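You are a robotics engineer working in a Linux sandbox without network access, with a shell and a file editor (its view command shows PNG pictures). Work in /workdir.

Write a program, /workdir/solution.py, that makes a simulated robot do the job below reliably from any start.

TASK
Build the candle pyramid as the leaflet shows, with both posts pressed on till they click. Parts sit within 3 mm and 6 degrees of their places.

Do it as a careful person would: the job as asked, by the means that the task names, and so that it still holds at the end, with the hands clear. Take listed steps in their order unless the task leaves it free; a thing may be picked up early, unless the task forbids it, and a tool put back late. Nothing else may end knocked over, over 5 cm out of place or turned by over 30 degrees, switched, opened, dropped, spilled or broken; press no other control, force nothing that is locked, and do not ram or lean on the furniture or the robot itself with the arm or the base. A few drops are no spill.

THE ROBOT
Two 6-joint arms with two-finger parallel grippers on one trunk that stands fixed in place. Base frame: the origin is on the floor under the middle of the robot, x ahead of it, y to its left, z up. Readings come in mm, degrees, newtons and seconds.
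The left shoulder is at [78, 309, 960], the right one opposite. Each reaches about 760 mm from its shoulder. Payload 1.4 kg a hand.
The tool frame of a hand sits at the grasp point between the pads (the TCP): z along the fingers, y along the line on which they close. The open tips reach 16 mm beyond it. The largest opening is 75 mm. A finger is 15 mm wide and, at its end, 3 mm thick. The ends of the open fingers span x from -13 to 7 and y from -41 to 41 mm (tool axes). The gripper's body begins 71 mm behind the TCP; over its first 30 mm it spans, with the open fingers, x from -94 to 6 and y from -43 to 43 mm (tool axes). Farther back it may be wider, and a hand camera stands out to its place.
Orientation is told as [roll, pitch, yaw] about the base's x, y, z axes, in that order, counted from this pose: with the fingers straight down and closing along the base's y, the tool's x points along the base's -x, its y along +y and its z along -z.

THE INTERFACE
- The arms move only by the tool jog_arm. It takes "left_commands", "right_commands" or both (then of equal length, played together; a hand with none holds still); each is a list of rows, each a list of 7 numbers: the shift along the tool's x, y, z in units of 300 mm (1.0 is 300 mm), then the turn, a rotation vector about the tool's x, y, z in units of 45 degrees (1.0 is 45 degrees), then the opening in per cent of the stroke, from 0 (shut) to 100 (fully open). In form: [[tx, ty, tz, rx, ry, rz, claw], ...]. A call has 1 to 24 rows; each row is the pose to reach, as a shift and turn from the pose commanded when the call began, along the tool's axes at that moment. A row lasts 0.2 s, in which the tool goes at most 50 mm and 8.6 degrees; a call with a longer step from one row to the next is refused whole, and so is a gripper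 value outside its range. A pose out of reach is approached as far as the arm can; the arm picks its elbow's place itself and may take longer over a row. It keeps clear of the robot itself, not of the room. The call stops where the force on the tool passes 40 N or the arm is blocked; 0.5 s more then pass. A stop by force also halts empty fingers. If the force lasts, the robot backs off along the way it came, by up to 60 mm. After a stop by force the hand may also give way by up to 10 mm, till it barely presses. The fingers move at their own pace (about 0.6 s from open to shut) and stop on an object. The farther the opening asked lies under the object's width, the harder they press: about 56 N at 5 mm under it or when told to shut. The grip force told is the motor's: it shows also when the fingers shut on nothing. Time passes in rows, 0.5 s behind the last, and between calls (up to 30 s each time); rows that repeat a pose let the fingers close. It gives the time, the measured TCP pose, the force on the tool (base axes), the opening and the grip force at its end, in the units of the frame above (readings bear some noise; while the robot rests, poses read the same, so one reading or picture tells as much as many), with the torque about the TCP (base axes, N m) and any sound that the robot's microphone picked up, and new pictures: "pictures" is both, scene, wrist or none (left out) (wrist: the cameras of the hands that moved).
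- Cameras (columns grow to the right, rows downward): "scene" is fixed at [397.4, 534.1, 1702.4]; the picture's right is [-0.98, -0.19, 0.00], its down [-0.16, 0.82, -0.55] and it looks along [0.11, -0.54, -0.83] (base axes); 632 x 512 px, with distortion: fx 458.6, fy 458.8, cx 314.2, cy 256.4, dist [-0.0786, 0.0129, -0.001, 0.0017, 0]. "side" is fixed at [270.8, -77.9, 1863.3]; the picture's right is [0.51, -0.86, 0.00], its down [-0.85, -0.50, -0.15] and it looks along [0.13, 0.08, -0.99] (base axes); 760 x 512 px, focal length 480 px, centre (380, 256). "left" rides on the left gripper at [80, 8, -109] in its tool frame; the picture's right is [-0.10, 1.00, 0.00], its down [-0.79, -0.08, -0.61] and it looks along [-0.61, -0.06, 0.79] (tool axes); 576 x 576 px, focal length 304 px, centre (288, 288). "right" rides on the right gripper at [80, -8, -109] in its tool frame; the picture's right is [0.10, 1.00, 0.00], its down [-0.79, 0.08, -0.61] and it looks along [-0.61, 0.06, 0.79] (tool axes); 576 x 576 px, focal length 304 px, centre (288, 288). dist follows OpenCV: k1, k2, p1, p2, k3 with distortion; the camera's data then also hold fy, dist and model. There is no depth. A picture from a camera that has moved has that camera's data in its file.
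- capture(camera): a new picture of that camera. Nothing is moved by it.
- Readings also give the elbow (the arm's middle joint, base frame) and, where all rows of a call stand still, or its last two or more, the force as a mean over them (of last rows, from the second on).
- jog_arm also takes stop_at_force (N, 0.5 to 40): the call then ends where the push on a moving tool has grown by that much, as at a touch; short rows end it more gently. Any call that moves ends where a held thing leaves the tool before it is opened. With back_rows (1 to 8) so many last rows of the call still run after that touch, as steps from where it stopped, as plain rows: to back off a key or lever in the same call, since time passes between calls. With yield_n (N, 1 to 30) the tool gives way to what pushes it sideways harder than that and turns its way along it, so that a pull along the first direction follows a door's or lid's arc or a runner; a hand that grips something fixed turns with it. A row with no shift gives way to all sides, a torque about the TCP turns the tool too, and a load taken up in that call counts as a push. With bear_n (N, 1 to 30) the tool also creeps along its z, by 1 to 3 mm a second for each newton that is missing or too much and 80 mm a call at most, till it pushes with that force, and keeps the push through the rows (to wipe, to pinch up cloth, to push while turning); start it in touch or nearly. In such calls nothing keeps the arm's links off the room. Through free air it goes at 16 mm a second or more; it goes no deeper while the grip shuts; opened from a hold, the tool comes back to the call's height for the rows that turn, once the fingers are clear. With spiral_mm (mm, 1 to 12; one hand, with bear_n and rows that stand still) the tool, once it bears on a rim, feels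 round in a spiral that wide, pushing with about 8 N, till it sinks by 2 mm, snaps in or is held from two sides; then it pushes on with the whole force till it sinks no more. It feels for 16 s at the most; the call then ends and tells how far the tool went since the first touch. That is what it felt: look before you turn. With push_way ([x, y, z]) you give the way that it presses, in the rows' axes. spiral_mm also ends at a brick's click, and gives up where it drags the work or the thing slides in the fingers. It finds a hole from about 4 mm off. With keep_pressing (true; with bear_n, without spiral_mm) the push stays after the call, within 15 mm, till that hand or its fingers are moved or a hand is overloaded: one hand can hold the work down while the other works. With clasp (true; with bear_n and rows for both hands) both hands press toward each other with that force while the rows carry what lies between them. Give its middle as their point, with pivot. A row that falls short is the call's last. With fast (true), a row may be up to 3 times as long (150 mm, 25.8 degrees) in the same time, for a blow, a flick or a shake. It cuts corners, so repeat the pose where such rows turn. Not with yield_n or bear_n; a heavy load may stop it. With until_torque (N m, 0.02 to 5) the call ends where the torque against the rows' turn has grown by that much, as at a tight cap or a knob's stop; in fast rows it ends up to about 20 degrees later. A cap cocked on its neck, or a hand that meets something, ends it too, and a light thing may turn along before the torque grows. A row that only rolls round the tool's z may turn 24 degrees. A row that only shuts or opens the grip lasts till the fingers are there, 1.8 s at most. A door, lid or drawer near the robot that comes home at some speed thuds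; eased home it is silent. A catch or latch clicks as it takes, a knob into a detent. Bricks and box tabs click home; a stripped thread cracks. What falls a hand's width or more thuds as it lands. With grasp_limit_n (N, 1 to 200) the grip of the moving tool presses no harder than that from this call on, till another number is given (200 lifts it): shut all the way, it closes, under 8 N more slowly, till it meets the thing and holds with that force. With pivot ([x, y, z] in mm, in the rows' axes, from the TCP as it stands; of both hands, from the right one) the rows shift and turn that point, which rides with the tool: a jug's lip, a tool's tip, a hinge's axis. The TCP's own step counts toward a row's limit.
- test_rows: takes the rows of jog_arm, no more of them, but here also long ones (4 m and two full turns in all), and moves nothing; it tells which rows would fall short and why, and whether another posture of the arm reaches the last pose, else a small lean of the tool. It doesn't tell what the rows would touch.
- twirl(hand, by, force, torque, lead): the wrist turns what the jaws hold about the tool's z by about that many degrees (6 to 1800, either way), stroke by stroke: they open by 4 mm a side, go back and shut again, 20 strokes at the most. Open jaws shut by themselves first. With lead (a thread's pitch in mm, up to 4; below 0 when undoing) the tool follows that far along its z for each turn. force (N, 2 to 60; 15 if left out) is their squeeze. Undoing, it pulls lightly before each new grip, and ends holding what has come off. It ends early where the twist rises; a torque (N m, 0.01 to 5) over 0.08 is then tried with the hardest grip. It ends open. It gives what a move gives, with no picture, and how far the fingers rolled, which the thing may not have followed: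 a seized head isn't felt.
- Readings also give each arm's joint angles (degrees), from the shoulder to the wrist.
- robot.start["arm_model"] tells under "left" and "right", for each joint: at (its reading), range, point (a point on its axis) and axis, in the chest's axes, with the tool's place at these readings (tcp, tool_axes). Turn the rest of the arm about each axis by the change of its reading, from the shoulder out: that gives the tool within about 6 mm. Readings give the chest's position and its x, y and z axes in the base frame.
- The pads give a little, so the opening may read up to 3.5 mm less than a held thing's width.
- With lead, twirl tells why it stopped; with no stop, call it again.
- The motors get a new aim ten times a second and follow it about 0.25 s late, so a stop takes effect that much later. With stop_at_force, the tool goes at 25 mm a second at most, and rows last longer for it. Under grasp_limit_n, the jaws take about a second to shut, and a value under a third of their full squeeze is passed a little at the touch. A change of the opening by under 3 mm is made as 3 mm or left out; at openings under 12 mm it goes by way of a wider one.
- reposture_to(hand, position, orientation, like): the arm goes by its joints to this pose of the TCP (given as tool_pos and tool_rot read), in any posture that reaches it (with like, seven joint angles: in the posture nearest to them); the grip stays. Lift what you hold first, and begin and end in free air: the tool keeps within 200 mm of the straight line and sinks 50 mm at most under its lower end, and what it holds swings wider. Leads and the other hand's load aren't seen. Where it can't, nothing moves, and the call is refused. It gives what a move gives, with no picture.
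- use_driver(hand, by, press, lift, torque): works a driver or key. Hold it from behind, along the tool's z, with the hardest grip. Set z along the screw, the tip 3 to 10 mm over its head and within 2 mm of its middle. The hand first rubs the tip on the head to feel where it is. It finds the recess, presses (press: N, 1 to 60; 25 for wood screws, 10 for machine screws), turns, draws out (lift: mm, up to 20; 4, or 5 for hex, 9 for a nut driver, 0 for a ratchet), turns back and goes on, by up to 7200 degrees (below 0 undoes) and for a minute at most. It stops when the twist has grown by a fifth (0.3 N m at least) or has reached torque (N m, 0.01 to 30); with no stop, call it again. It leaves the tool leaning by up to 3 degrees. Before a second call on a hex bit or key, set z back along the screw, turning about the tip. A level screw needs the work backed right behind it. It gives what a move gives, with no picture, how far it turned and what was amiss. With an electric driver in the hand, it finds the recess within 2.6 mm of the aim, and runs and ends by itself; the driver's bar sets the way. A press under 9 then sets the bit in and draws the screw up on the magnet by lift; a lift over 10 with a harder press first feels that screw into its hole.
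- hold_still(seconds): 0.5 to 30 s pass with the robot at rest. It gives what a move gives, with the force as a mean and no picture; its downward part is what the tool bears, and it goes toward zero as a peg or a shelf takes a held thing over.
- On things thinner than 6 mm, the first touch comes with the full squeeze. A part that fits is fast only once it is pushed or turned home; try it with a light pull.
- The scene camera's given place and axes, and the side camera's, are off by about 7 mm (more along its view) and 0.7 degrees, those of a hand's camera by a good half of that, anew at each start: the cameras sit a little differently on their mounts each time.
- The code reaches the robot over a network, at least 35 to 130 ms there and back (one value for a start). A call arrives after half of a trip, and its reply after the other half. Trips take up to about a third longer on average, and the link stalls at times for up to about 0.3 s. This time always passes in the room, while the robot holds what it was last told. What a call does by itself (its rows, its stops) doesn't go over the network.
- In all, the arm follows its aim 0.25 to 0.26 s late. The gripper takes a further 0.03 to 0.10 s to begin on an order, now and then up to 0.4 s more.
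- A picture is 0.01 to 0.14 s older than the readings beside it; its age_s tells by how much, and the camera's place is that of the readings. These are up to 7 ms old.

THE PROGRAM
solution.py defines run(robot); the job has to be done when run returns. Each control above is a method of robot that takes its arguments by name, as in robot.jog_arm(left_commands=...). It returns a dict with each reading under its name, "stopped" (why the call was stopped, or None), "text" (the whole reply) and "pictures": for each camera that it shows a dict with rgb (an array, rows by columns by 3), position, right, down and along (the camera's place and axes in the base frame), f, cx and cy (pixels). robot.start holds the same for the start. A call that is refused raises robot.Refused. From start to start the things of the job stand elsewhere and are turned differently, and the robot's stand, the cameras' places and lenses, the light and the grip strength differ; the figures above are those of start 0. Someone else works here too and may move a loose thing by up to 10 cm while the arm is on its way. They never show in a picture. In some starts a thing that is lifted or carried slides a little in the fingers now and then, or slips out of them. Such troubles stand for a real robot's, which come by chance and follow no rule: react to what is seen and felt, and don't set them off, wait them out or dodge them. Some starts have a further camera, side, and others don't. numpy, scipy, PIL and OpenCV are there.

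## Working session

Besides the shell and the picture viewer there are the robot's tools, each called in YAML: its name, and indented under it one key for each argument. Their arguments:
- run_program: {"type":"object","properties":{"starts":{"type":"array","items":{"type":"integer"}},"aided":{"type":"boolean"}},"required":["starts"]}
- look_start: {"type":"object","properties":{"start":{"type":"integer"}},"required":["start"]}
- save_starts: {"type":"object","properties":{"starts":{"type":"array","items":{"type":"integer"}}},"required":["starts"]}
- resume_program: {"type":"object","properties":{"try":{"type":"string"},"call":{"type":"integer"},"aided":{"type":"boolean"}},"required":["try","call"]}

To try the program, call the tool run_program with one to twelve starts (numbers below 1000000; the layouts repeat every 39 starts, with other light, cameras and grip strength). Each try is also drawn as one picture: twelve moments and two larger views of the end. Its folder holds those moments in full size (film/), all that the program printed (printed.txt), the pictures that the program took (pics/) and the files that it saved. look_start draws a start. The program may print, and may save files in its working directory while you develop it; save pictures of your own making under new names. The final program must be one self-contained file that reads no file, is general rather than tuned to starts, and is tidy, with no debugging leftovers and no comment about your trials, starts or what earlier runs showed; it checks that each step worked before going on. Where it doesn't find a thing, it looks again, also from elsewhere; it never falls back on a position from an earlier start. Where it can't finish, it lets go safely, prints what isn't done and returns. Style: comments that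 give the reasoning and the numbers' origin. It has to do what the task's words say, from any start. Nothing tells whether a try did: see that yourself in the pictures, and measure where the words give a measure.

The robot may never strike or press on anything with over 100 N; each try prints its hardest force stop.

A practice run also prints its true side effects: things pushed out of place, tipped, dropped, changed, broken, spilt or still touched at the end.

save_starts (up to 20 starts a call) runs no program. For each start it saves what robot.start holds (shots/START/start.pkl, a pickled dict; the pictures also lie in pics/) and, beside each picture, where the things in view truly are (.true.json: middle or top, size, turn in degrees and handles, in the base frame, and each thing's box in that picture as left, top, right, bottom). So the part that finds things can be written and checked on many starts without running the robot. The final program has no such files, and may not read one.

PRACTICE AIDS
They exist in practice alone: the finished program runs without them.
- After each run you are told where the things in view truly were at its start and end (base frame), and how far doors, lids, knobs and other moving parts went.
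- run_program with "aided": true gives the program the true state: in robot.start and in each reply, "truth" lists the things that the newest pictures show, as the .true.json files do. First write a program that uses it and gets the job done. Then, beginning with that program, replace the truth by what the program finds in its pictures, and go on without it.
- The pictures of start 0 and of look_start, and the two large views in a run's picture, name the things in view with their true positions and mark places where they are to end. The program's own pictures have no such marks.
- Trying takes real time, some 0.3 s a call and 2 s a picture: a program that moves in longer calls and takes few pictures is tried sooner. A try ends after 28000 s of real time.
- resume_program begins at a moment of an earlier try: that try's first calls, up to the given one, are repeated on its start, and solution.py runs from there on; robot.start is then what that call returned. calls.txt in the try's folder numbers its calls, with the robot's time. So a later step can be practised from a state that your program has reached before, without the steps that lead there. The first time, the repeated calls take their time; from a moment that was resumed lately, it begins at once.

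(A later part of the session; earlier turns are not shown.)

run_program:
  starts: [39,40,41,49,52,55,57,61,64,75,76,77]
  aided: true

```text
start 39: the program ran to its end; ended at 2 s after 2 calls; force stops 0; side effects: none; picture: runs/014_start39/film.png
truly, at the start (base frame, mm): pyramid base middle [576.0, -29.0, 761.0], turned -90.0 degrees; brass candle cup middle [415.0, 330.0, 762.0], turned 87.0 degrees; pyramid candle middle [495.0, 315.0, 786.0], turned -90.0 degrees; brass candle cup middle [425.0, 255.0, 762.0], turned -90.0 degrees; pyramid candle middle [495.0, 255.0, 786.0], turned -90.0 degrees; brass candle cup middle [411.0, 6.0, 753.0], turned 128.0 degrees; pyramid candle middle [495.0, 195.0, 786.0], turned -90.0 degrees; brass candle cup middle [433.0, 91.0, 756.0], turned 3.0 degrees; pyramid candle middle [495.0, 135.0, 786.0], turned -90.0 degrees; turntable middle [452.0, -247.0, 769.0], turned -90.0 degrees; carol singer middle [558.0, -393.0, 775.0], turned 170.0 degrees; carol singer middle [392.0, -391.0, 775.0], turned -7.0 degrees; carol singer middle [448.0, -474.0, 749.0], turned 0.0 degrees; cross bar middle [565.0, -249.0, 758.0], turned -98.0 degrees; spindle middle [650.0, -386.0, 839.0], turned -90.0 degrees; fan wheel middle [620.0, 225.0, 768.0], turned -90.0 degrees
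truly, at the end (base frame, mm): pyramid base middle [576.0, -29.0, 761.0], turned -90.0 degrees; brass candle cup middle [415.0, 330.0, 762.0], turned 87.0 degrees; pyramid candle middle [495.0, 315.0, 786.0], turned -90.0 degrees; brass candle cup middle [425.0, 255.0, 762.0], turned -90.0 degrees; pyramid candle middle [495.0, 255.0, 786.0], turned -90.0 degrees; brass candle cup middle [411.0, 6.0, 753.0], turned 128.0 degrees; pyramid candle middle [495.0, 195.0, 786.0], turned -90.0 degrees; brass candle cup middle [433.0, 91.0, 756.0], turned 3.0 degrees; pyramid candle middle [495.0, 135.0, 786.0], turned -90.0 degrees; turntable middle [452.0, -247.0, 769.0], turned -90.0 degrees; carol singer middle [558.0, -393.0, 775.0], turned 170.0 degrees; carol singer middle [392.0, -391.0, 775.0], turned -7.0 degrees; carol singer middle [448.0, -474.0, 749.0], turned 0.0 degrees; cross bar middle [565.0, -249.0, 758.0], turned -98.0 degrees; spindle middle [650.0, -386.0, 839.0], turned -90.0 degrees; fan wheel middle [620.0, 225.0, 768.0], turned -90.0 degrees
Traceback (most recent call last):
  File "solution.py", line 330, in run
    try: _run(r)
         ~~~~^^^
  File "solution.py", line 288, in run
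    a.follow([a.angles(hand_pose((x,y*s,985),yaw*s,tilt))[0]],rest=3);shot(a,'survey')
                                                                      ~~~~^^^^^^^^^^^^
  File "solution.py", line 283, in shot
    r=robot.capture(camera=a.side);a.note(r);EXTRA.append((tag,a.side,a.q.copy(),a.aim.copy(),a.width,len(robot.log)-1,arms[a.sign>0].q.copy()))
                                   ~~~~~~^^^
  File "solution.py", line 145, in note
    roll, pitch, yaw = reply[self.side + "_tool_rot"]
                       ~~~~~^^^^^^^^^^^^^^^^^^^^^^^^^
KeyError: 'left_tool_rot'

calls 3 pics 1 real 2 cpu 0

start 40: the program ran to its end; ended at 3 s after 2 calls; force stops 0; side effects: none; picture: runs/014_start40/film.png
truly, at the start (base frame, mm): pyramid base middle [341.0, 52.0, 761.0], turned 179.0 degrees; brass candle cup middle [297.0, 437.0, 762.0], turned 73.0 degrees; pyramid candle middle [345.0, 415.0, 786.0], turned -90.0 degrees; brass candle cup middle [227.0, 427.0, 756.0], turned 161.0 degrees; pyramid candle middle [345.0, 355.0, 786.0], turned -90.0 degrees; brass candle cup middle [257.0, 301.0, 762.0], turned -144.0 degrees; pyramid candle middle [345.0, 295.0, 786.0], turned -90.0 degrees; brass candle cup middle [275.0, 235.0, 762.0], turned -90.0 degrees; pyramid candle middle [345.0, 235.0, 786.0], turned -90.0 degrees; turntable middle [248.0, -215.0, 769.0], turned -6.0 degrees; carol singer middle [462.0, -321.0, 775.0], turned 121.0 degrees; carol singer middle [409.0, -357.0, 749.0], turned -1.0 degrees; carol singer middle [416.0, -272.0, 775.0], turned 116.0 degrees; cross bar middle [544.0, -162.0, 758.0], turned 91.0 degrees; spindle middle [500.0, -286.0, 839.0], turned -90.0 degrees; fan wheel middle [470.0, 325.0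, 768.0], turned -90.0 degrees
truly, at the end (base frame, mm): pyramid base middle [341.0, 52.0, 761.0], turned 179.0 degrees; brass candle cup middle [297.0, 437.0, 762.0], turned 73.0 degrees; pyramid candle middle [345.0, 415.0, 786.0], turned -90.0 degrees; brass candle cup middle [227.0, 427.0, 756.0], turned 161.0 degrees; pyramid candle middle [345.0, 355.0, 786.0], turned -90.0 degrees; brass candle cup middle [257.0, 301.0, 762.0], turned -144.0 degrees; pyramid candle middle [345.0, 295.0, 786.0], turned -90.0 degrees; brass candle cup middle [275.0, 235.0, 762.0], turned -90.0 degrees; pyramid candle middle [345.0, 235.0, 786.0], turned -90.0 degrees; turntable middle [248.0, -215.0, 769.0], turned -6.0 degrees; carol singer middle [462.0, -321.0, 775.0], turned 121.0 degrees; carol singer middle [409.0, -357.0, 749.0], turned -1.0 degrees; carol singer middle [416.0, -272.0, 775.0], turned 116.0 degrees; cross bar middle [544.0, -162.0, 758.0], turned 91.0 degrees; spindle middle [500.0, -286.0, 839.0], turned -90.0 degrees; fan wheel middle [470.0, 325.0, 768.0], turned -90.0 degrees
Traceback (most recent call last):
  File "solution.py", line 330, in run
    try: _run(r)
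         ~~~~^^^
  File "solution.py", line 288, in run
    a.follow([a.angles(hand_pose((x,y*s,985),yaw*s,tilt))[0]],rest=3);shot(a,'survey')
                                                                      ~~~~^^^^^^^^^^^^
  File "solution.py", line 283, in shot
    r=robot.capture(camera=a.side);a.note(r);EXTRA.append((tag,a.side,a.q.copy(),a.aim.copy(),a.width,len(robot.log)-1,arms[a.sign>0].q.copy()))
                                   ~~~~~~^^^
  File "solution.py", line 145, in note
    roll, pitch, yaw = reply[self.side + "_tool_rot"]
                       ~~~~~^^^^^^^^^^^^^^^^^^^^^^^^^
KeyError: 'left_tool_rot'

calls 3 pics 1 real 4 cpu 0

start 41: the program ran to its end; ended at 3 s after 2 calls; force stops 0; side effects: none; picture: runs/014_start41/film.png
truly, at the start (base frame, mm): pyramid base middle [391.0, 81.0, 761.0], turned -90.0 degrees; brass candle cup middle [225.0, 305.0, 756.0], turned -116.0 degrees; pyramid candle middle [345.0, 415.0, 786.0], turned -90.0 degrees; brass candle cup middle [298.0, 354.0, 762.0], turned -19.0 degrees; pyramid candle middle [345.0, 355.0, 786.0], turned -90.0 degrees; brass candle cup middle [227.0, 198.0, 756.0], turned 103.0 degrees; pyramid candle middle [345.0, 295.0, 786.0], turned -90.0 degrees; brass candle cup middle [305.0, 231.0, 762.0], turned -90.0 degrees; pyramid candle middle [345.0, 235.0, 786.0], turned -90.0 degrees; turntable middle [302.0, -147.0, 769.0], turned -90.0 degrees; carol singer middle [245.0, -250.0, 775.0], turned -135.0 degrees; carol singer middle [452.0, -243.0, 775.0], turned 130.0 degrees; carol singer middle [456.0, -336.0, 766.0], turned 99.0 degrees; cross bar middle [405.0, -205.0, 758.0], turned -90.0 degrees; spindle middle [500.0, -286.0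, 839.0], turned -90.0 degrees; fan wheel middle [470.0, 325.0, 768.0], turned -90.0 degrees
truly, at the end (base frame, mm): pyramid base middle [391.0, 81.0, 761.0], turned -90.0 degrees; brass candle cup middle [225.0, 305.0, 756.0], turned -116.0 degrees; pyramid candle middle [345.0, 415.0, 786.0], turned -90.0 degrees; brass candle cup middle [298.0, 354.0, 762.0], turned -19.0 degrees; pyramid candle middle [345.0, 355.0, 786.0], turned -90.0 degrees; brass candle cup middle [227.0, 198.0, 756.0], turned 103.0 degrees; pyramid candle middle [345.0, 295.0, 786.0], turned -90.0 degrees; brass candle cup middle [305.0, 231.0, 762.0], turned -90.0 degrees; pyramid candle middle [345.0, 235.0, 786.0], turned -90.0 degrees; turntable middle [302.0, -147.0, 769.0], turned -90.0 degrees; carol singer middle [245.0, -250.0, 775.0], turned -135.0 degrees; carol singer middle [452.0, -243.0, 775.0], turned 130.0 degrees; carol singer middle [456.0, -336.0, 766.0], turned 99.0 degrees; cross bar middle [405.0, -205.0, 758.0], turned -90.0 degrees; spindle middle [500.0, -286.0, 839.0], turned -90.0 degrees; fan wheel middle [470.0, 325.0, 768.0], turned -90.0 degrees
Traceback (most recent call last):
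  File "solution.py", line 330, in run
    try: _run(r)
         ~~~~^^^
  File "solution.py", line 288, in run
    a.follow([a.angles(hand_pose((x,y*s,985),yaw*s,tilt))[0]],rest=3);shot(a,'survey')
                                                                      ~~~~^^^^^^^^^^^^
  File "solution.py", line 283, in shot
    r=robot.capture(camera=a.side);a.note(r);EXTRA.append((tag,a.side,a.q.copy(),a.aim.copy(),a.width,len(robot.log)-1,arms[a.sign>0].q.copy()))
                                   ~~~~~~^^^
  File "solution.py", line 145, in note
    roll, pitch, yaw = reply[self.side + "_tool_rot"]
                       ~~~~~^^^^^^^^^^^^^^^^^^^^^^^^^
KeyError: 'left_tool_rot'

calls 3 pics 1 real 3 cpu 0

start 49: the program ran to its end; ended at 3 s after 2 calls; force stops 0; side effects: none; picture: runs/014_start49/film.png
truly, at the start (base frame, mm): pyramid base middle [423.0, -41.0, 761.0], turned -96.0 degrees; brass candle cup middle [346.0, 366.0, 756.0], turned -180.0 degrees; pyramid candle middle [445.0, 315.0, 786.0], turned -90.0 degrees; brass candle cup middle [532.0, 344.0, 762.0], turned 58.0 degrees; pyramid candle middle [445.0, 255.0, 786.0], turned -90.0 degrees; brass candle cup middle [307.0, 196.0, 755.0], turned -87.0 degrees; pyramid candle middle [445.0, 195.0, 786.0], turned -90.0 degrees; brass candle cup middle [395.0, 115.0, 762.0], turned 105.0 degrees; pyramid candle middle [445.0, 135.0, 786.0], turned -90.0 degrees; turntable middle [337.0, -317.0, 769.0], turned 180.0 degrees; carol singer middle [558.0, -188.0, 775.0], turned -147.0 degrees; carol singer middle [501.0, -394.0, 775.0], turned -116.0 degrees; carol singer middle [435.0, -244.0, 775.0], turned 31.0 degrees; cross bar middle [481.0, -258.0, 758.0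], turned -89.0 degrees; spindle middle [600.0, -386.0, 839.0], turned -90.0 degrees; fan wheel middle [570.0, 225.0, 768.0], turned -90.0 degrees
truly, at the end (base frame, mm): pyramid base middle [423.0, -41.0, 761.0], turned -96.0 degrees; brass candle cup middle [346.0, 366.0, 756.0], turned -180.0 degrees; pyramid candle middle [445.0, 315.0, 786.0], turned -90.0 degrees; brass candle cup middle [532.0, 344.0, 762.0], turned 58.0 degrees; pyramid candle middle [445.0, 255.0, 786.0], turned -90.0 degrees; brass candle cup middle [307.0, 196.0, 755.0], turned -87.0 degrees; pyramid candle middle [445.0, 195.0, 786.0], turned -90.0 degrees; brass candle cup middle [395.0, 115.0, 762.0], turned 105.0 degrees; pyramid candle middle [445.0, 135.0, 786.0], turned -90.0 degrees; turntable middle [337.0, -317.0, 769.0], turned 180.0 degrees; carol singer middle [558.0, -188.0, 775.0], turned -147.0 degrees; carol singer middle [501.0, -394.0, 775.0], turned -116.0 degrees; carol singer middle [435.0, -244.0, 775.0], turned 31.0 degrees; cross bar middle [481.0, -258.0, 758.0], turned -89.0 degrees; spindle middle [600.0, -386.0, 839.0], turned -90.0 degrees; fan wheel middle [570.0, 225.0, 768.0], turned -90.0 degrees
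Traceback (most recent call last):
  File "solution.py", line 330, in run
    try: _run(r)
         ~~~~^^^
  File "solution.py", line 288, in run
    a.follow([a.angles(hand_pose((x,y*s,985),yaw*s,tilt))[0]],rest=3);shot(a,'survey')
                                                                      ~~~~^^^^^^^^^^^^
  File "solution.py", line 283, in shot
    r=robot.capture(camera=a.side);a.note(r);EXTRA.append((tag,a.side,a.q.copy(),a.aim.copy(),a.width,len(robot.log)-1,arms[a.sign>0].q.copy()))
                                   ~~~~~~^^^
  File "solution.py", line 145, in note
    roll, pitch, yaw = reply[self.side + "_tool_rot"]
                       ~~~~~^^^^^^^^^^^^^^^^^^^^^^^^^
KeyError: 'left_tool_rot'

calls 3 pics 1 real 4 cpu 0

start 52: the program ran to its end; ended at 4 s after 2 calls; force stops 0; side effects: none; picture: runs/014_start52/film.png
truly, at the start (base frame, mm): pyramid base middle [374.0, -43.0, 761.0], turned -92.0 degrees; brass candle cup middle [233.0, 369.0, 755.0], turned -168.0 degrees; pyramid candle middle [297.0, 311.0, 786.0], turned -85.0 degrees; brass candle cup middle [251.0, 245.0, 762.0], turned -147.0 degrees; pyramid candle middle [301.0, 252.0, 786.0], turned -85.0 degrees; brass candle cup middle [388.0, 111.0, 762.0], turned 177.0 degrees; pyramid candle middle [306.0, 192.0, 786.0], turned -85.0 degrees; brass candle cup middle [213.0, 50.0, 753.0], turned -95.0 degrees; pyramid candle middle [311.0, 132.0, 786.0], turned -85.0 degrees; turntable middle [257.0, -251.0, 769.0], turned -86.0 degrees; carol singer middle [231.0, -346.0, 775.0], turned -86.0 degrees; carol singer middle [266.0, -400.0, 775.0], turned -25.0 degrees; carol singer middle [324.0, -398.0, 775.0], turned -140.0 degrees;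 cross bar middle [364.0, -303.0, 758.0], turned -86.0 degrees; spindle middle [464.0, -378.0, 839.0], turned -86.0 degrees; fan wheel middle [428.0, 232.0, 768.0], turned -85.0 degrees
truly, at the end (base frame, mm): pyramid base middle [374.0, -43.0, 761.0], turned -92.0 degrees; brass candle cup middle [233.0, 369.0, 755.0], turned -168.0 degrees; pyramid candle middle [297.0, 311.0, 786.0], turned -85.0 degrees; brass candle cup middle [251.0, 245.0, 762.0], turned -147.0 degrees; pyramid candle middle [301.0, 252.0, 786.0], turned -85.0 degrees; brass candle cup middle [388.0, 111.0, 762.0], turned 177.0 degrees; pyramid candle middle [306.0, 192.0, 786.0], turned -85.0 degrees; brass candle cup middle [213.0, 50.0, 753.0], turned -95.0 degrees; pyramid candle middle [311.0, 132.0, 786.0], turned -85.0 degrees; turntable middle [257.0, -251.0, 769.0], turned -86.0 degrees; carol singer middle [231.0, -346.0, 775.0], turned -86.0 degrees; carol singer middle [266.0, -400.0, 775.0], turned -25.0 degrees; carol singer middle [324.0, -398.0, 775.0], turned -140.0 degrees; cross bar middle [364.0, -303.0, 758.0], turned -86.0 degrees; spindle middle [464.0, -378.0, 839.0], turned -86.0 degrees; fan wheel middle [428.0, 232.0, 768.0], turned -85.0 degrees
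Traceback (most recent call last):
  File "solution.py", line 330, in run
    try: _run(r)
         ~~~~^^^
  File "solution.py", line 288, in run
    a.follow([a.angles(hand_pose((x,y*s,985),yaw*s,tilt))[0]],rest=3);shot(a,'survey')
                                                                      ~~~~^^^^^^^^^^^^
  File "solution.py", line 283, in shot
    r=robot.capture(camera=a.side);a.note(r);EXTRA.append((tag,a.side,a.q.copy(),a.aim.copy(),a.width,len(robot.log)-1,arms[a.sign>0].q.copy()))
                                   ~~~~~~^^^
  File "solution.py", line 145, in note
    roll, pitch, yaw = reply[self.side + "_tool_rot"]
                       ~~~~~^^^^^^^^^^^^^^^^^^^^^^^^^
KeyError: 'left_tool_rot'

calls 3 pics 1 real 4 cpu 0

start 55: the program ran to its end; ended at 3 s after 2 calls; force stops 0; side effects: none; picture: runs/014_start55/film.png
truly, at the start (base frame, mm): pyramid base middle [343.0, -25.0, 761.0], turned 179.0 degrees; brass candle cup middle [180.0, 356.0, 753.0], turned 129.0 degrees; pyramid candle middle [295.0, 315.0, 786.0], turned -90.0 degrees; brass candle cup middle [225.0, 255.0, 762.0], turned -90.0 degrees; pyramid candle middle [295.0, 255.0, 786.0], turned -90.0 degrees; brass candle cup middle [195.0, 136.0, 762.0], turned 61.0 degrees; pyramid candle middle [295.0, 195.0, 786.0], turned -90.0 degrees; brass candle cup middle [194.0, 64.0, 753.0], turned -66.0 degrees; pyramid candle middle [295.0, 135.0, 786.0], turned -90.0 degrees; turntable middle [223.0, -246.0, 769.0], turned -44.0 degrees; carol singer middle [331.0, -184.0, 775.0], turned -11.0 degrees; carol singer middle [282.0, -371.0, 775.0], turned 106.0 degrees; carol singer middle [400.0, -385.0, 775.0], turned -25.0 degrees; cross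 bar middle [386.0, -270.0, 758.0], turned -101.0 degrees; spindle middle [435.0, -384.0, 839.0], turned -94.0 degrees; fan wheel middle [420.0, 225.0, 768.0], turned -90.0 degrees
truly, at the end (base frame, mm): pyramid base middle [343.0, -25.0, 761.0], turned 179.0 degrees; brass candle cup middle [180.0, 356.0, 753.0], turned 129.0 degrees; pyramid candle middle [295.0, 315.0, 786.0], turned -90.0 degrees; brass candle cup middle [225.0, 255.0, 762.0], turned -90.0 degrees; pyramid candle middle [295.0, 255.0, 786.0], turned -90.0 degrees; brass candle cup middle [195.0, 136.0, 762.0], turned 61.0 degrees; pyramid candle middle [295.0, 195.0, 786.0], turned -90.0 degrees; brass candle cup middle [194.0, 64.0, 753.0], turned -66.0 degrees; pyramid candle middle [295.0, 135.0, 786.0], turned -90.0 degrees; turntable middle [223.0, -246.0, 769.0], turned -44.0 degrees; carol singer middle [331.0, -184.0, 775.0], turned -11.0 degrees; carol singer middle [282.0, -371.0, 775.0], turned 106.0 degrees; carol singer middle [400.0, -385.0, 775.0], turned -25.0 degrees; cross bar middle [386.0, -270.0, 758.0], turned -101.0 degrees; spindle middle [435.0, -384.0, 839.0], turned -94.0 degrees; fan wheel middle [420.0, 225.0, 768.0], turned -90.0 degrees
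Traceback (most recent call last):
  File "solution.py", line 330, in run
    try: _run(r)
         ~~~~^^^
  File "solution.py", line 288, in run
    a.follow([a.angles(hand_pose((x,y*s,985),yaw*s,tilt))[0]],rest=3);shot(a,'survey')
                                                                      ~~~~^^^^^^^^^^^^
  File "solution.py", line 283, in shot
    r=robot.capture(camera=a.side);a.note(r);EXTRA.append((tag,a.side,a.q.copy(),a.aim.copy(),a.width,len(robot.log)-1,arms[a.sign>0].q.copy()))
                                   ~~~~~~^^^
  File "solution.py", line 145, in note
    roll, pitch, yaw = reply[self.side + "_tool_rot"]
                       ~~~~~^^^^^^^^^^^^^^^^^^^^^^^^^
KeyError: 'left_tool_rot'

calls 3 pics 1 real 4 cpu 0

start 57: the program ran to its end; ended at 2 s after 2 calls; force stops 0; side effects: none; picture: runs/014_start57/film.png
truly, at the start (base frame, mm): pyramid base middle [589.0, 72.0, 761.0], turned -90.0 degrees; brass candle cup middle [546.0, 458.0, 756.0], turned 111.0 degrees; pyramid candle middle [495.0, 415.0, 786.0], turned -90.0 degrees; brass candle cup middle [436.0, 364.0, 762.0], turned 1.0 degrees; pyramid candle middle [495.0, 355.0, 786.0], turned -90.0 degrees; brass candle cup middle [425.0, 295.0, 762.0], turned -90.0 degrees; pyramid candle middle [495.0, 295.0, 786.0], turned -90.0 degrees; brass candle cup middle [422.0, 140.0, 753.0], turned 38.0 degrees; pyramid candle middle [495.0, 235.0, 786.0], turned -90.0 degrees; turntable middle [396.0, -163.0, 769.0], turned -42.0 degrees; carol singer middle [574.0, -362.0, 750.0], turned -4.0 degrees; carol singer middle [603.0, -289.0, 775.0], turned 69.0 degrees; carol singer middle [395.0, -294.0, 775.0], turned 4.0 degrees; cross bar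 middle [555.0, -205.0, 758.0], turned -90.0 degrees; spindle middle [650.0, -286.0, 839.0], turned -90.0 degrees; fan wheel middle [620.0, 325.0, 768.0], turned -90.0 degrees
truly, at the end (base frame, mm): pyramid base middle [589.0, 72.0, 761.0], turned -90.0 degrees; brass candle cup middle [546.0, 458.0, 756.0], turned 111.0 degrees; pyramid candle middle [495.0, 415.0, 786.0], turned -90.0 degrees; brass candle cup middle [436.0, 364.0, 762.0], turned 1.0 degrees; pyramid candle middle [495.0, 355.0, 786.0], turned -90.0 degrees; brass candle cup middle [425.0, 295.0, 762.0], turned -90.0 degrees; pyramid candle middle [495.0, 295.0, 786.0], turned -90.0 degrees; brass candle cup middle [422.0, 140.0, 753.0], turned 38.0 degrees; pyramid candle middle [495.0, 235.0, 786.0], turned -90.0 degrees; turntable middle [396.0, -163.0, 769.0], turned -42.0 degrees; carol singer middle [574.0, -362.0, 750.0], turned -4.0 degrees; carol singer middle [603.0, -289.0, 775.0], turned 69.0 degrees; carol singer middle [395.0, -294.0, 775.0], turned 4.0 degrees; cross bar middle [555.0, -205.0, 758.0], turned -90.0 degrees; spindle middle [650.0, -286.0, 839.0], turned -90.0 degrees; fan wheel middle [620.0, 325.0, 768.0], turned -90.0 degrees
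Traceback (most recent call last):
  File "solution.py", line 330, in run
    try: _run(r)
         ~~~~^^^
  File "solution.py", line 288, in run
    a.follow([a.angles(hand_pose((x,y*s,985),yaw*s,tilt))[0]],rest=3);shot(a,'survey')
                                                                      ~~~~^^^^^^^^^^^^
  File "solution.py", line 283, in shot
    r=robot.capture(camera=a.side);a.note(r);EXTRA.append((tag,a.side,a.q.copy(),a.aim.copy(),a.width,len(robot.log)-1,arms[a.sign>0].q.copy()))
                                   ~~~~~~^^^
  File "solution.py", line 145, in note
    roll, pitch, yaw = reply[self.side + "_tool_rot"]
                       ~~~~~^^^^^^^^^^^^^^^^^^^^^^^^^
KeyError: 'left_tool_rot'

calls 3 pics 1 real 2 cpu 0

start 61: the program ran to its end; ended at 3 s after 2 calls; force stops 0; side effects: none; picture: runs/014_start61/film.png
truly, at the start (base frame, mm): pyramid base middle [510.0, -40.0, 761.0], turned -90.0 degrees; brass candle cup middle [375.0, 315.0, 762.0], turned -90.0 degrees; pyramid candle middle [445.0, 315.0, 786.0], turned -90.0 degrees; brass candle cup middle [375.0, 255.0, 762.0], turned -90.0 degrees; pyramid candle middle [445.0, 255.0, 786.0], turned -90.0 degrees; brass candle cup middle [555.0, 91.0, 756.0], turned -31.0 degrees; pyramid candle middle [445.0, 195.0, 786.0], turned -90.0 degrees; brass candle cup middle [350.0, 1.0, 753.0], turned -95.0 degrees; pyramid candle middle [445.0, 135.0, 786.0], turned -90.0 degrees; turntable middle [402.0, -247.0, 769.0], turned -90.0 degrees; carol singer middle [416.0, -438.0, 766.0], turned 81.0 degrees; carol singer middle [529.0, -157.0, 762.0], turned -147.0 degrees; carol singer middle [467.0, -379.0, 775.0], turned -159.0 degrees; cross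 bar middle [505.0, -305.0, 758.0], turned -90.0 degrees; spindle middle [600.0, -386.0, 839.0], turned -90.0 degrees; fan wheel middle [570.0, 225.0, 768.0], turned -90.0 degrees
truly, at the end (base frame, mm): pyramid base middle [510.0, -40.0, 761.0], turned -90.0 degrees; brass candle cup middle [375.0, 315.0, 762.0], turned -90.0 degrees; pyramid candle middle [445.0, 315.0, 786.0], turned -90.0 degrees; brass candle cup middle [375.0, 255.0, 762.0], turned -90.0 degrees; pyramid candle middle [445.0, 255.0, 786.0], turned -90.0 degrees; brass candle cup middle [555.0, 91.0, 756.0], turned -31.0 degrees; pyramid candle middle [445.0, 195.0, 786.0], turned -90.0 degrees; brass candle cup middle [350.0, 1.0, 753.0], turned -95.0 degrees; pyramid candle middle [445.0, 135.0, 786.0], turned -90.0 degrees; turntable middle [402.0, -247.0, 769.0], turned -90.0 degrees; carol singer middle [416.0, -438.0, 766.0], turned 81.0 degrees; carol singer middle [529.0, -157.0, 762.0], turned -147.0 degrees; carol singer middle [467.0, -379.0, 775.0], turned -159.0 degrees; cross bar middle [505.0, -305.0, 758.0], turned -90.0 degrees; spindle middle [600.0, -386.0, 839.0], turned -90.0 degrees; fan wheel middle [570.0, 225.0, 768.0], turned -90.0 degrees
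Traceback (most recent call last):
  File "solution.py", line 330, in run
    try: _run(r)
         ~~~~^^^
  File "solution.py", line 288, in run
    a.follow([a.angles(hand_pose((x,y*s,985),yaw*s,tilt))[0]],rest=3);shot(a,'survey')
                                                                      ~~~~^^^^^^^^^^^^
  File "solution.py", line 283, in shot
    r=robot.capture(camera=a.side);a.note(r);EXTRA.append((tag,a.side,a.q.copy(),a.aim.copy(),a.width,len(robot.log)-1,arms[a.sign>0].q.copy()))
                                   ~~~~~~^^^
  File "solution.py", line 145, in note
    roll, pitch, yaw = reply[self.side + "_tool_rot"]
                       ~~~~~^^^^^^^^^^^^^^^^^^^^^^^^^
KeyError: 'left_tool_rot'

calls 3 pics 1 real 4 cpu 0

start 64: the program ran to its end; ended at 2 s after 2 calls; force stops 0; side effects: none; picture: runs/014_start64/film.png
truly, at the start (base frame, mm): pyramid base middle [386.0, 114.0, 761.0], turned -93.0 degrees; brass candle cup middle [195.0, 506.0, 756.0], turned 10.0 degrees; pyramid candle middle [292.0, 463.0, 786.0], turned -90.0 degrees; brass candle cup middle [293.0, 508.0, 753.0], turned 166.0 degrees; pyramid candle middle [292.0, 403.0, 786.0], turned -90.0 degrees; brass candle cup middle [205.0, 306.0, 762.0], turned 160.0 degrees; pyramid candle middle [292.0, 343.0, 786.0], turned -90.0 degrees; brass candle cup middle [228.0, 233.0, 756.0], turned 76.0 degrees; pyramid candle middle [292.0, 283.0, 786.0], turned -90.0 degrees; turntable middle [208.0, -99.0, 769.0], turned -62.0 degrees; carol singer middle [179.0, -250.0, 766.0], turned -29.0 degrees; carol singer middle [398.0, -229.0, 775.0], turned -102.0 degrees; carol singer middle [251.0, -235.0, 775.0], turned -132.0 degrees; cross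 bar middle [355.0, -155.0, 758.0], turned -90.0 degrees; spindle middle [450.0, -236.0, 839.0], turned -90.0 degrees; fan wheel middle [417.0, 373.0, 768.0], turned -90.0 degrees
truly, at the end (base frame, mm): pyramid base middle [386.0, 114.0, 761.0], turned -93.0 degrees; brass candle cup middle [195.0, 506.0, 756.0], turned 10.0 degrees; pyramid candle middle [292.0, 463.0, 786.0], turned -90.0 degrees; brass candle cup middle [293.0, 508.0, 753.0], turned 166.0 degrees; pyramid candle middle [292.0, 403.0, 786.0], turned -90.0 degrees; brass candle cup middle [205.0, 306.0, 762.0], turned 160.0 degrees; pyramid candle middle [292.0, 343.0, 786.0], turned -90.0 degrees; brass candle cup middle [228.0, 233.0, 756.0], turned 76.0 degrees; pyramid candle middle [292.0, 283.0, 786.0], turned -90.0 degrees; turntable middle [208.0, -99.0, 769.0], turned -62.0 degrees; carol singer middle [179.0, -250.0, 766.0], turned -29.0 degrees; carol singer middle [398.0, -229.0, 775.0], turned -102.0 degrees; carol singer middle [251.0, -235.0, 775.0], turned -132.0 degrees; cross bar middle [355.0, -155.0, 758.0], turned -90.0 degrees; spindle middle [450.0, -236.0, 839.0], turned -90.0 degrees; fan wheel middle [417.0, 373.0, 768.0], turned -90.0 degrees
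Traceback (most recent call last):
  File "solution.py", line 330, in run
    try: _run(r)
         ~~~~^^^
  File "solution.py", line 288, in run
    a.follow([a.angles(hand_pose((x,y*s,985),yaw*s,tilt))[0]],rest=3);shot(a,'survey')
                                                                      ~~~~^^^^^^^^^^^^
  File "solution.py", line 283, in shot
    r=robot.capture(camera=a.side);a.note(r);EXTRA.append((tag,a.side,a.q.copy(),a.aim.copy(),a.width,len(robot.log)-1,arms[a.sign>0].q.copy()))
                                   ~~~~~~^^^
  File "solution.py", line 145, in note
    roll, pitch, yaw = reply[self.side + "_tool_rot"]
                       ~~~~~^^^^^^^^^^^^^^^^^^^^^^^^^
KeyError: 'left_tool_rot'

calls 3 pics 1 real 3 cpu 0

start 75: the program ran to its end; ended at 3 s after 2 calls; force stops 0; side effects: none; picture: runs/014_start75/film.png
truly, at the start (base frame, mm): pyramid base middle [441.0, 110.0, 761.0], turned -11.0 degrees; brass candle cup middle [268.0, 489.0, 762.0], turned 52.0 degrees; pyramid candle middle [345.0, 465.0, 786.0], turned -90.0 degrees; brass candle cup middle [300.0, 396.0, 762.0], turned -170.0 degrees; pyramid candle middle [345.0, 405.0, 786.0], turned -90.0 degrees; brass candle cup middle [247.0, 174.0, 753.0], turned 169.0 degrees; pyramid candle middle [345.0, 345.0, 786.0], turned -90.0 degrees; brass candle cup middle [249.0, 242.0, 757.0], turned -168.0 degrees; pyramid candle middle [345.0, 285.0, 786.0], turned -90.0 degrees; turntable middle [256.0, -103.0, 769.0], turned -178.0 degrees; carol singer middle [227.0, -245.0, 766.0], turned -171.0 degrees; carol singer middle [274.0, -212.0, 775.0], turned -77.0 degrees; carol singer middle [341.0, -323.0, 749.0], turned -178.0 degrees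; cross bar middle [433.0, -174.0, 758.0], turned 122.0 degrees; spindle middle [512.0, -237.0, 839.0], turned -90.0 degrees; fan wheel middle [469.0, 396.0, 768.0], turned -104.0 degrees
truly, at the end (base frame, mm): pyramid base middle [441.0, 110.0, 761.0], turned -11.0 degrees; brass candle cup middle [268.0, 489.0, 762.0], turned 52.0 degrees; pyramid candle middle [345.0, 465.0, 786.0], turned -90.0 degrees; brass candle cup middle [300.0, 396.0, 762.0], turned -170.0 degrees; pyramid candle middle [345.0, 405.0, 786.0], turned -90.0 degrees; brass candle cup middle [247.0, 174.0, 753.0], turned 169.0 degrees; pyramid candle middle [345.0, 345.0, 786.0], turned -90.0 degrees; brass candle cup middle [249.0, 242.0, 757.0], turned -168.0 degrees; pyramid candle middle [345.0, 285.0, 786.0], turned -90.0 degrees; turntable middle [256.0, -103.0, 769.0], turned -178.0 degrees; carol singer middle [227.0, -245.0, 766.0], turned -171.0 degrees; carol singer middle [274.0, -212.0, 775.0], turned -77.0 degrees; carol singer middle [341.0, -323.0, 749.0], turned -178.0 degrees; cross bar middle [433.0, -174.0, 758.0], turned 122.0 degrees; spindle middle [512.0, -237.0, 839.0], turned -90.0 degrees; fan wheel middle [469.0, 396.0, 768.0], turned -104.0 degrees
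Traceback (most recent call last):
  File "solution.py", line 330, in run
    try: _run(r)
         ~~~~^^^
  File "solution.py", line 288, in run
    a.follow([a.angles(hand_pose((x,y*s,985),yaw*s,tilt))[0]],rest=3);shot(a,'survey')
                                                                      ~~~~^^^^^^^^^^^^
  File "solution.py", line 283, in shot
    r=robot.capture(camera=a.side);a.note(r);EXTRA.append((tag,a.side,a.q.copy(),a.aim.copy(),a.width,len(robot.log)-1,arms[a.sign>0].q.copy()))
                                   ~~~~~~^^^
  File "solution.py", line 145, in note
    roll, pitch, yaw = reply[self.side + "_tool_rot"]
                       ~~~~~^^^^^^^^^^^^^^^^^^^^^^^^^
KeyError: 'left_tool_rot'

calls 3 pics 1 real 4 cpu 0

start 76: the program ran to its end; ended at 2 s after 2 calls; force stops 0; side effects: none; picture: runs/014_start76/film.png
truly, at the start (base frame, mm): pyramid base middle [608.0, 18.0, 761.0], turned -93.0 degrees; brass candle cup middle [577.0, 393.0, 762.0], turned -177.0 degrees; pyramid candle middle [495.0, 365.0, 786.0], turned -90.0 degrees; brass candle cup middle [504.0, 407.0, 753.0], turned 87.0 degrees; pyramid candle middle [495.0, 305.0, 786.0], turned -90.0 degrees; brass candle cup middle [398.0, 82.0, 753.0], turned -115.0 degrees; pyramid candle middle [495.0, 245.0, 786.0], turned -90.0 degrees; brass candle cup middle [398.0, 245.0, 762.0], turned -129.0 degrees; pyramid candle middle [495.0, 185.0, 786.0], turned -90.0 degrees; turntable middle [424.0, -199.0, 769.0], turned 98.0 degrees; carol singer middle [534.0, -312.0, 775.0], turned 28.0 degrees; carol singer middle [483.0, -388.0, 766.0], turned -179.0 degrees; carol singer middle [408.0, -301.0, 775.0], turned -47.0 degrees; cross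 bar middle [591.0, -278.0, 758.0], turned 83.0 degrees; spindle middle [650.0, -336.0, 839.0], turned -90.0 degrees; fan wheel middle [620.0, 275.0, 768.0], turned -90.0 degrees
truly, at the end (base frame, mm): pyramid base middle [608.0, 18.0, 761.0], turned -93.0 degrees; brass candle cup middle [577.0, 393.0, 762.0], turned -177.0 degrees; pyramid candle middle [495.0, 365.0, 786.0], turned -90.0 degrees; brass candle cup middle [504.0, 407.0, 753.0], turned 87.0 degrees; pyramid candle middle [495.0, 305.0, 786.0], turned -90.0 degrees; brass candle cup middle [398.0, 82.0, 753.0], turned -115.0 degrees; pyramid candle middle [495.0, 245.0, 786.0], turned -90.0 degrees; brass candle cup middle [398.0, 245.0, 762.0], turned -129.0 degrees; pyramid candle middle [495.0, 185.0, 786.0], turned -90.0 degrees; turntable middle [424.0, -199.0, 769.0], turned 98.0 degrees; carol singer middle [534.0, -312.0, 775.0], turned 28.0 degrees; carol singer middle [483.0, -388.0, 766.0], turned -179.0 degrees; carol singer middle [408.0, -301.0, 775.0], turned -47.0 degrees; cross bar middle [591.0, -278.0, 758.0], turned 83.0 degrees; spindle middle [650.0, -336.0, 839.0], turned -90.0 degrees; fan wheel middle [620.0, 275.0, 768.0], turned -90.0 degrees
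Traceback (most recent call last):
  File "solution.py", line 330, in run
    try: _run(r)
         ~~~~^^^
  File "solution.py", line 288, in run
    a.follow([a.angles(hand_pose((x,y*s,985),yaw*s,tilt))[0]],rest=3);shot(a,'survey')
                                                                      ~~~~^^^^^^^^^^^^
  File "solution.py", line 283, in shot
    r=robot.capture(camera=a.side);a.note(r);EXTRA.append((tag,a.side,a.q.copy(),a.aim.copy(),a.width,len(robot.log)-1,arms[a.sign>0].q.copy()))
                                   ~~~~~~^^^
  File "solution.py", line 145, in note
    roll, pitch, yaw = reply[self.side + "_tool_rot"]
                       ~~~~~^^^^^^^^^^^^^^^^^^^^^^^^^
KeyError: 'left_tool_rot'

calls 3 pics 1 real 2 cpu 0

start 77: the program ran to its end; ended at 2 s after 2 calls; force stops 0; side effects: none; picture: runs/014_start77/film.png
truly, at the start (base frame, mm): pyramid base middle [482.0, -85.0, 761.0], turned 3.0 degrees; brass candle cup middle [422.0, 269.0, 762.0], turned -178.0 degrees; pyramid candle middle [459.0, 266.0, 786.0], turned -91.0 degrees; brass candle cup middle [321.0, 226.0, 755.0], turned -125.0 degrees; pyramid candle middle [458.0, 206.0, 786.0], turned -91.0 degrees; brass candle cup middle [387.0, 148.0, 762.0], turned -91.0 degrees; pyramid candle middle [457.0, 146.0, 786.0], turned -91.0 degrees; brass candle cup middle [361.0, 69.0, 762.0], turned -128.0 degrees; pyramid candle middle [456.0, 86.0, 786.0], turned -91.0 degrees; turntable middle [373.0, -305.0, 769.0], turned -11.0 degrees; carol singer middle [491.0, -237.0, 775.0], turned 70.0 degrees; carol singer middle [467.0, -421.0, 775.0], turned 4.0 degrees; carol singer middle [468.0, -287.0, 775.0], turned 123.0 degrees; cross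 bar middle [506.0, -353.0, 758.0], turned -91.0 degrees; spindle middle [600.0, -437.0, 839.0], turned -91.0 degrees; fan wheel middle [656.0, 233.0, 768.0], turned -3.0 degrees
truly, at the end (base frame, mm): pyramid base middle [482.0, -85.0, 761.0], turned 3.0 degrees; brass candle cup middle [422.0, 269.0, 762.0], turned -178.0 degrees; pyramid candle middle [459.0, 266.0, 786.0], turned -91.0 degrees; brass candle cup middle [321.0, 226.0, 755.0], turned -125.0 degrees; pyramid candle middle [458.0, 206.0, 786.0], turned -91.0 degrees; brass candle cup middle [387.0, 148.0, 762.0], turned -91.0 degrees; pyramid candle middle [457.0, 146.0, 786.0], turned -91.0 degrees; brass candle cup middle [361.0, 69.0, 762.0], turned -128.0 degrees; pyramid candle middle [456.0, 86.0, 786.0], turned -91.0 degrees; turntable middle [373.0, -305.0, 769.0], turned -11.0 degrees; carol singer middle [491.0, -237.0, 775.0], turned 70.0 degrees; carol singer middle [467.0, -421.0, 775.0], turned 4.0 degrees; carol singer middle [468.0, -287.0, 775.0], turned 123.0 degrees; cross bar middle [506.0, -353.0, 758.0], turned -91.0 degrees; spindle middle [600.0, -437.0, 839.0], turned -91.0 degrees; fan wheel middle [656.0, 233.0, 768.0], turned -3.0 degrees
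Traceback (most recent call last):
  File "solution.py", line 330, in run
    try: _run(r)
         ~~~~^^^
  File "solution.py", line 288, in run
    a.follow([a.angles(hand_pose((x,y*s,985),yaw*s,tilt))[0]],rest=3);shot(a,'survey')
                                                                      ~~~~^^^^^^^^^^^^
  File "solution.py", line 283, in shot
    r=robot.capture(camera=a.side);a.note(r);EXTRA.append((tag,a.side,a.q.copy(),a.aim.copy(),a.width,len(robot.log)-1,arms[a.sign>0].q.copy()))
                                   ~~~~~~^^^
  File "solution.py", line 145, in note
    roll, pitch, yaw = reply[self.side + "_tool_rot"]
                       ~~~~~^^^^^^^^^^^^^^^^^^^^^^^^^
KeyError: 'left_tool_rot'

calls 3 pics 1 real 2 cpu 0
```

```bash
cd /workdir; ls runs
```

```text
003_start5
004_start5
005_start0
006_start13
007_start6
008_start0
009_start0
009_start6
009_start9
010_start0
011_start1
012_start2
013_start2
014_start39
014_start40
014_start41
014_start49
014_start52
014_start55
014_start57
014_start61
014_start64
014_start75
014_start76
014_start77
```

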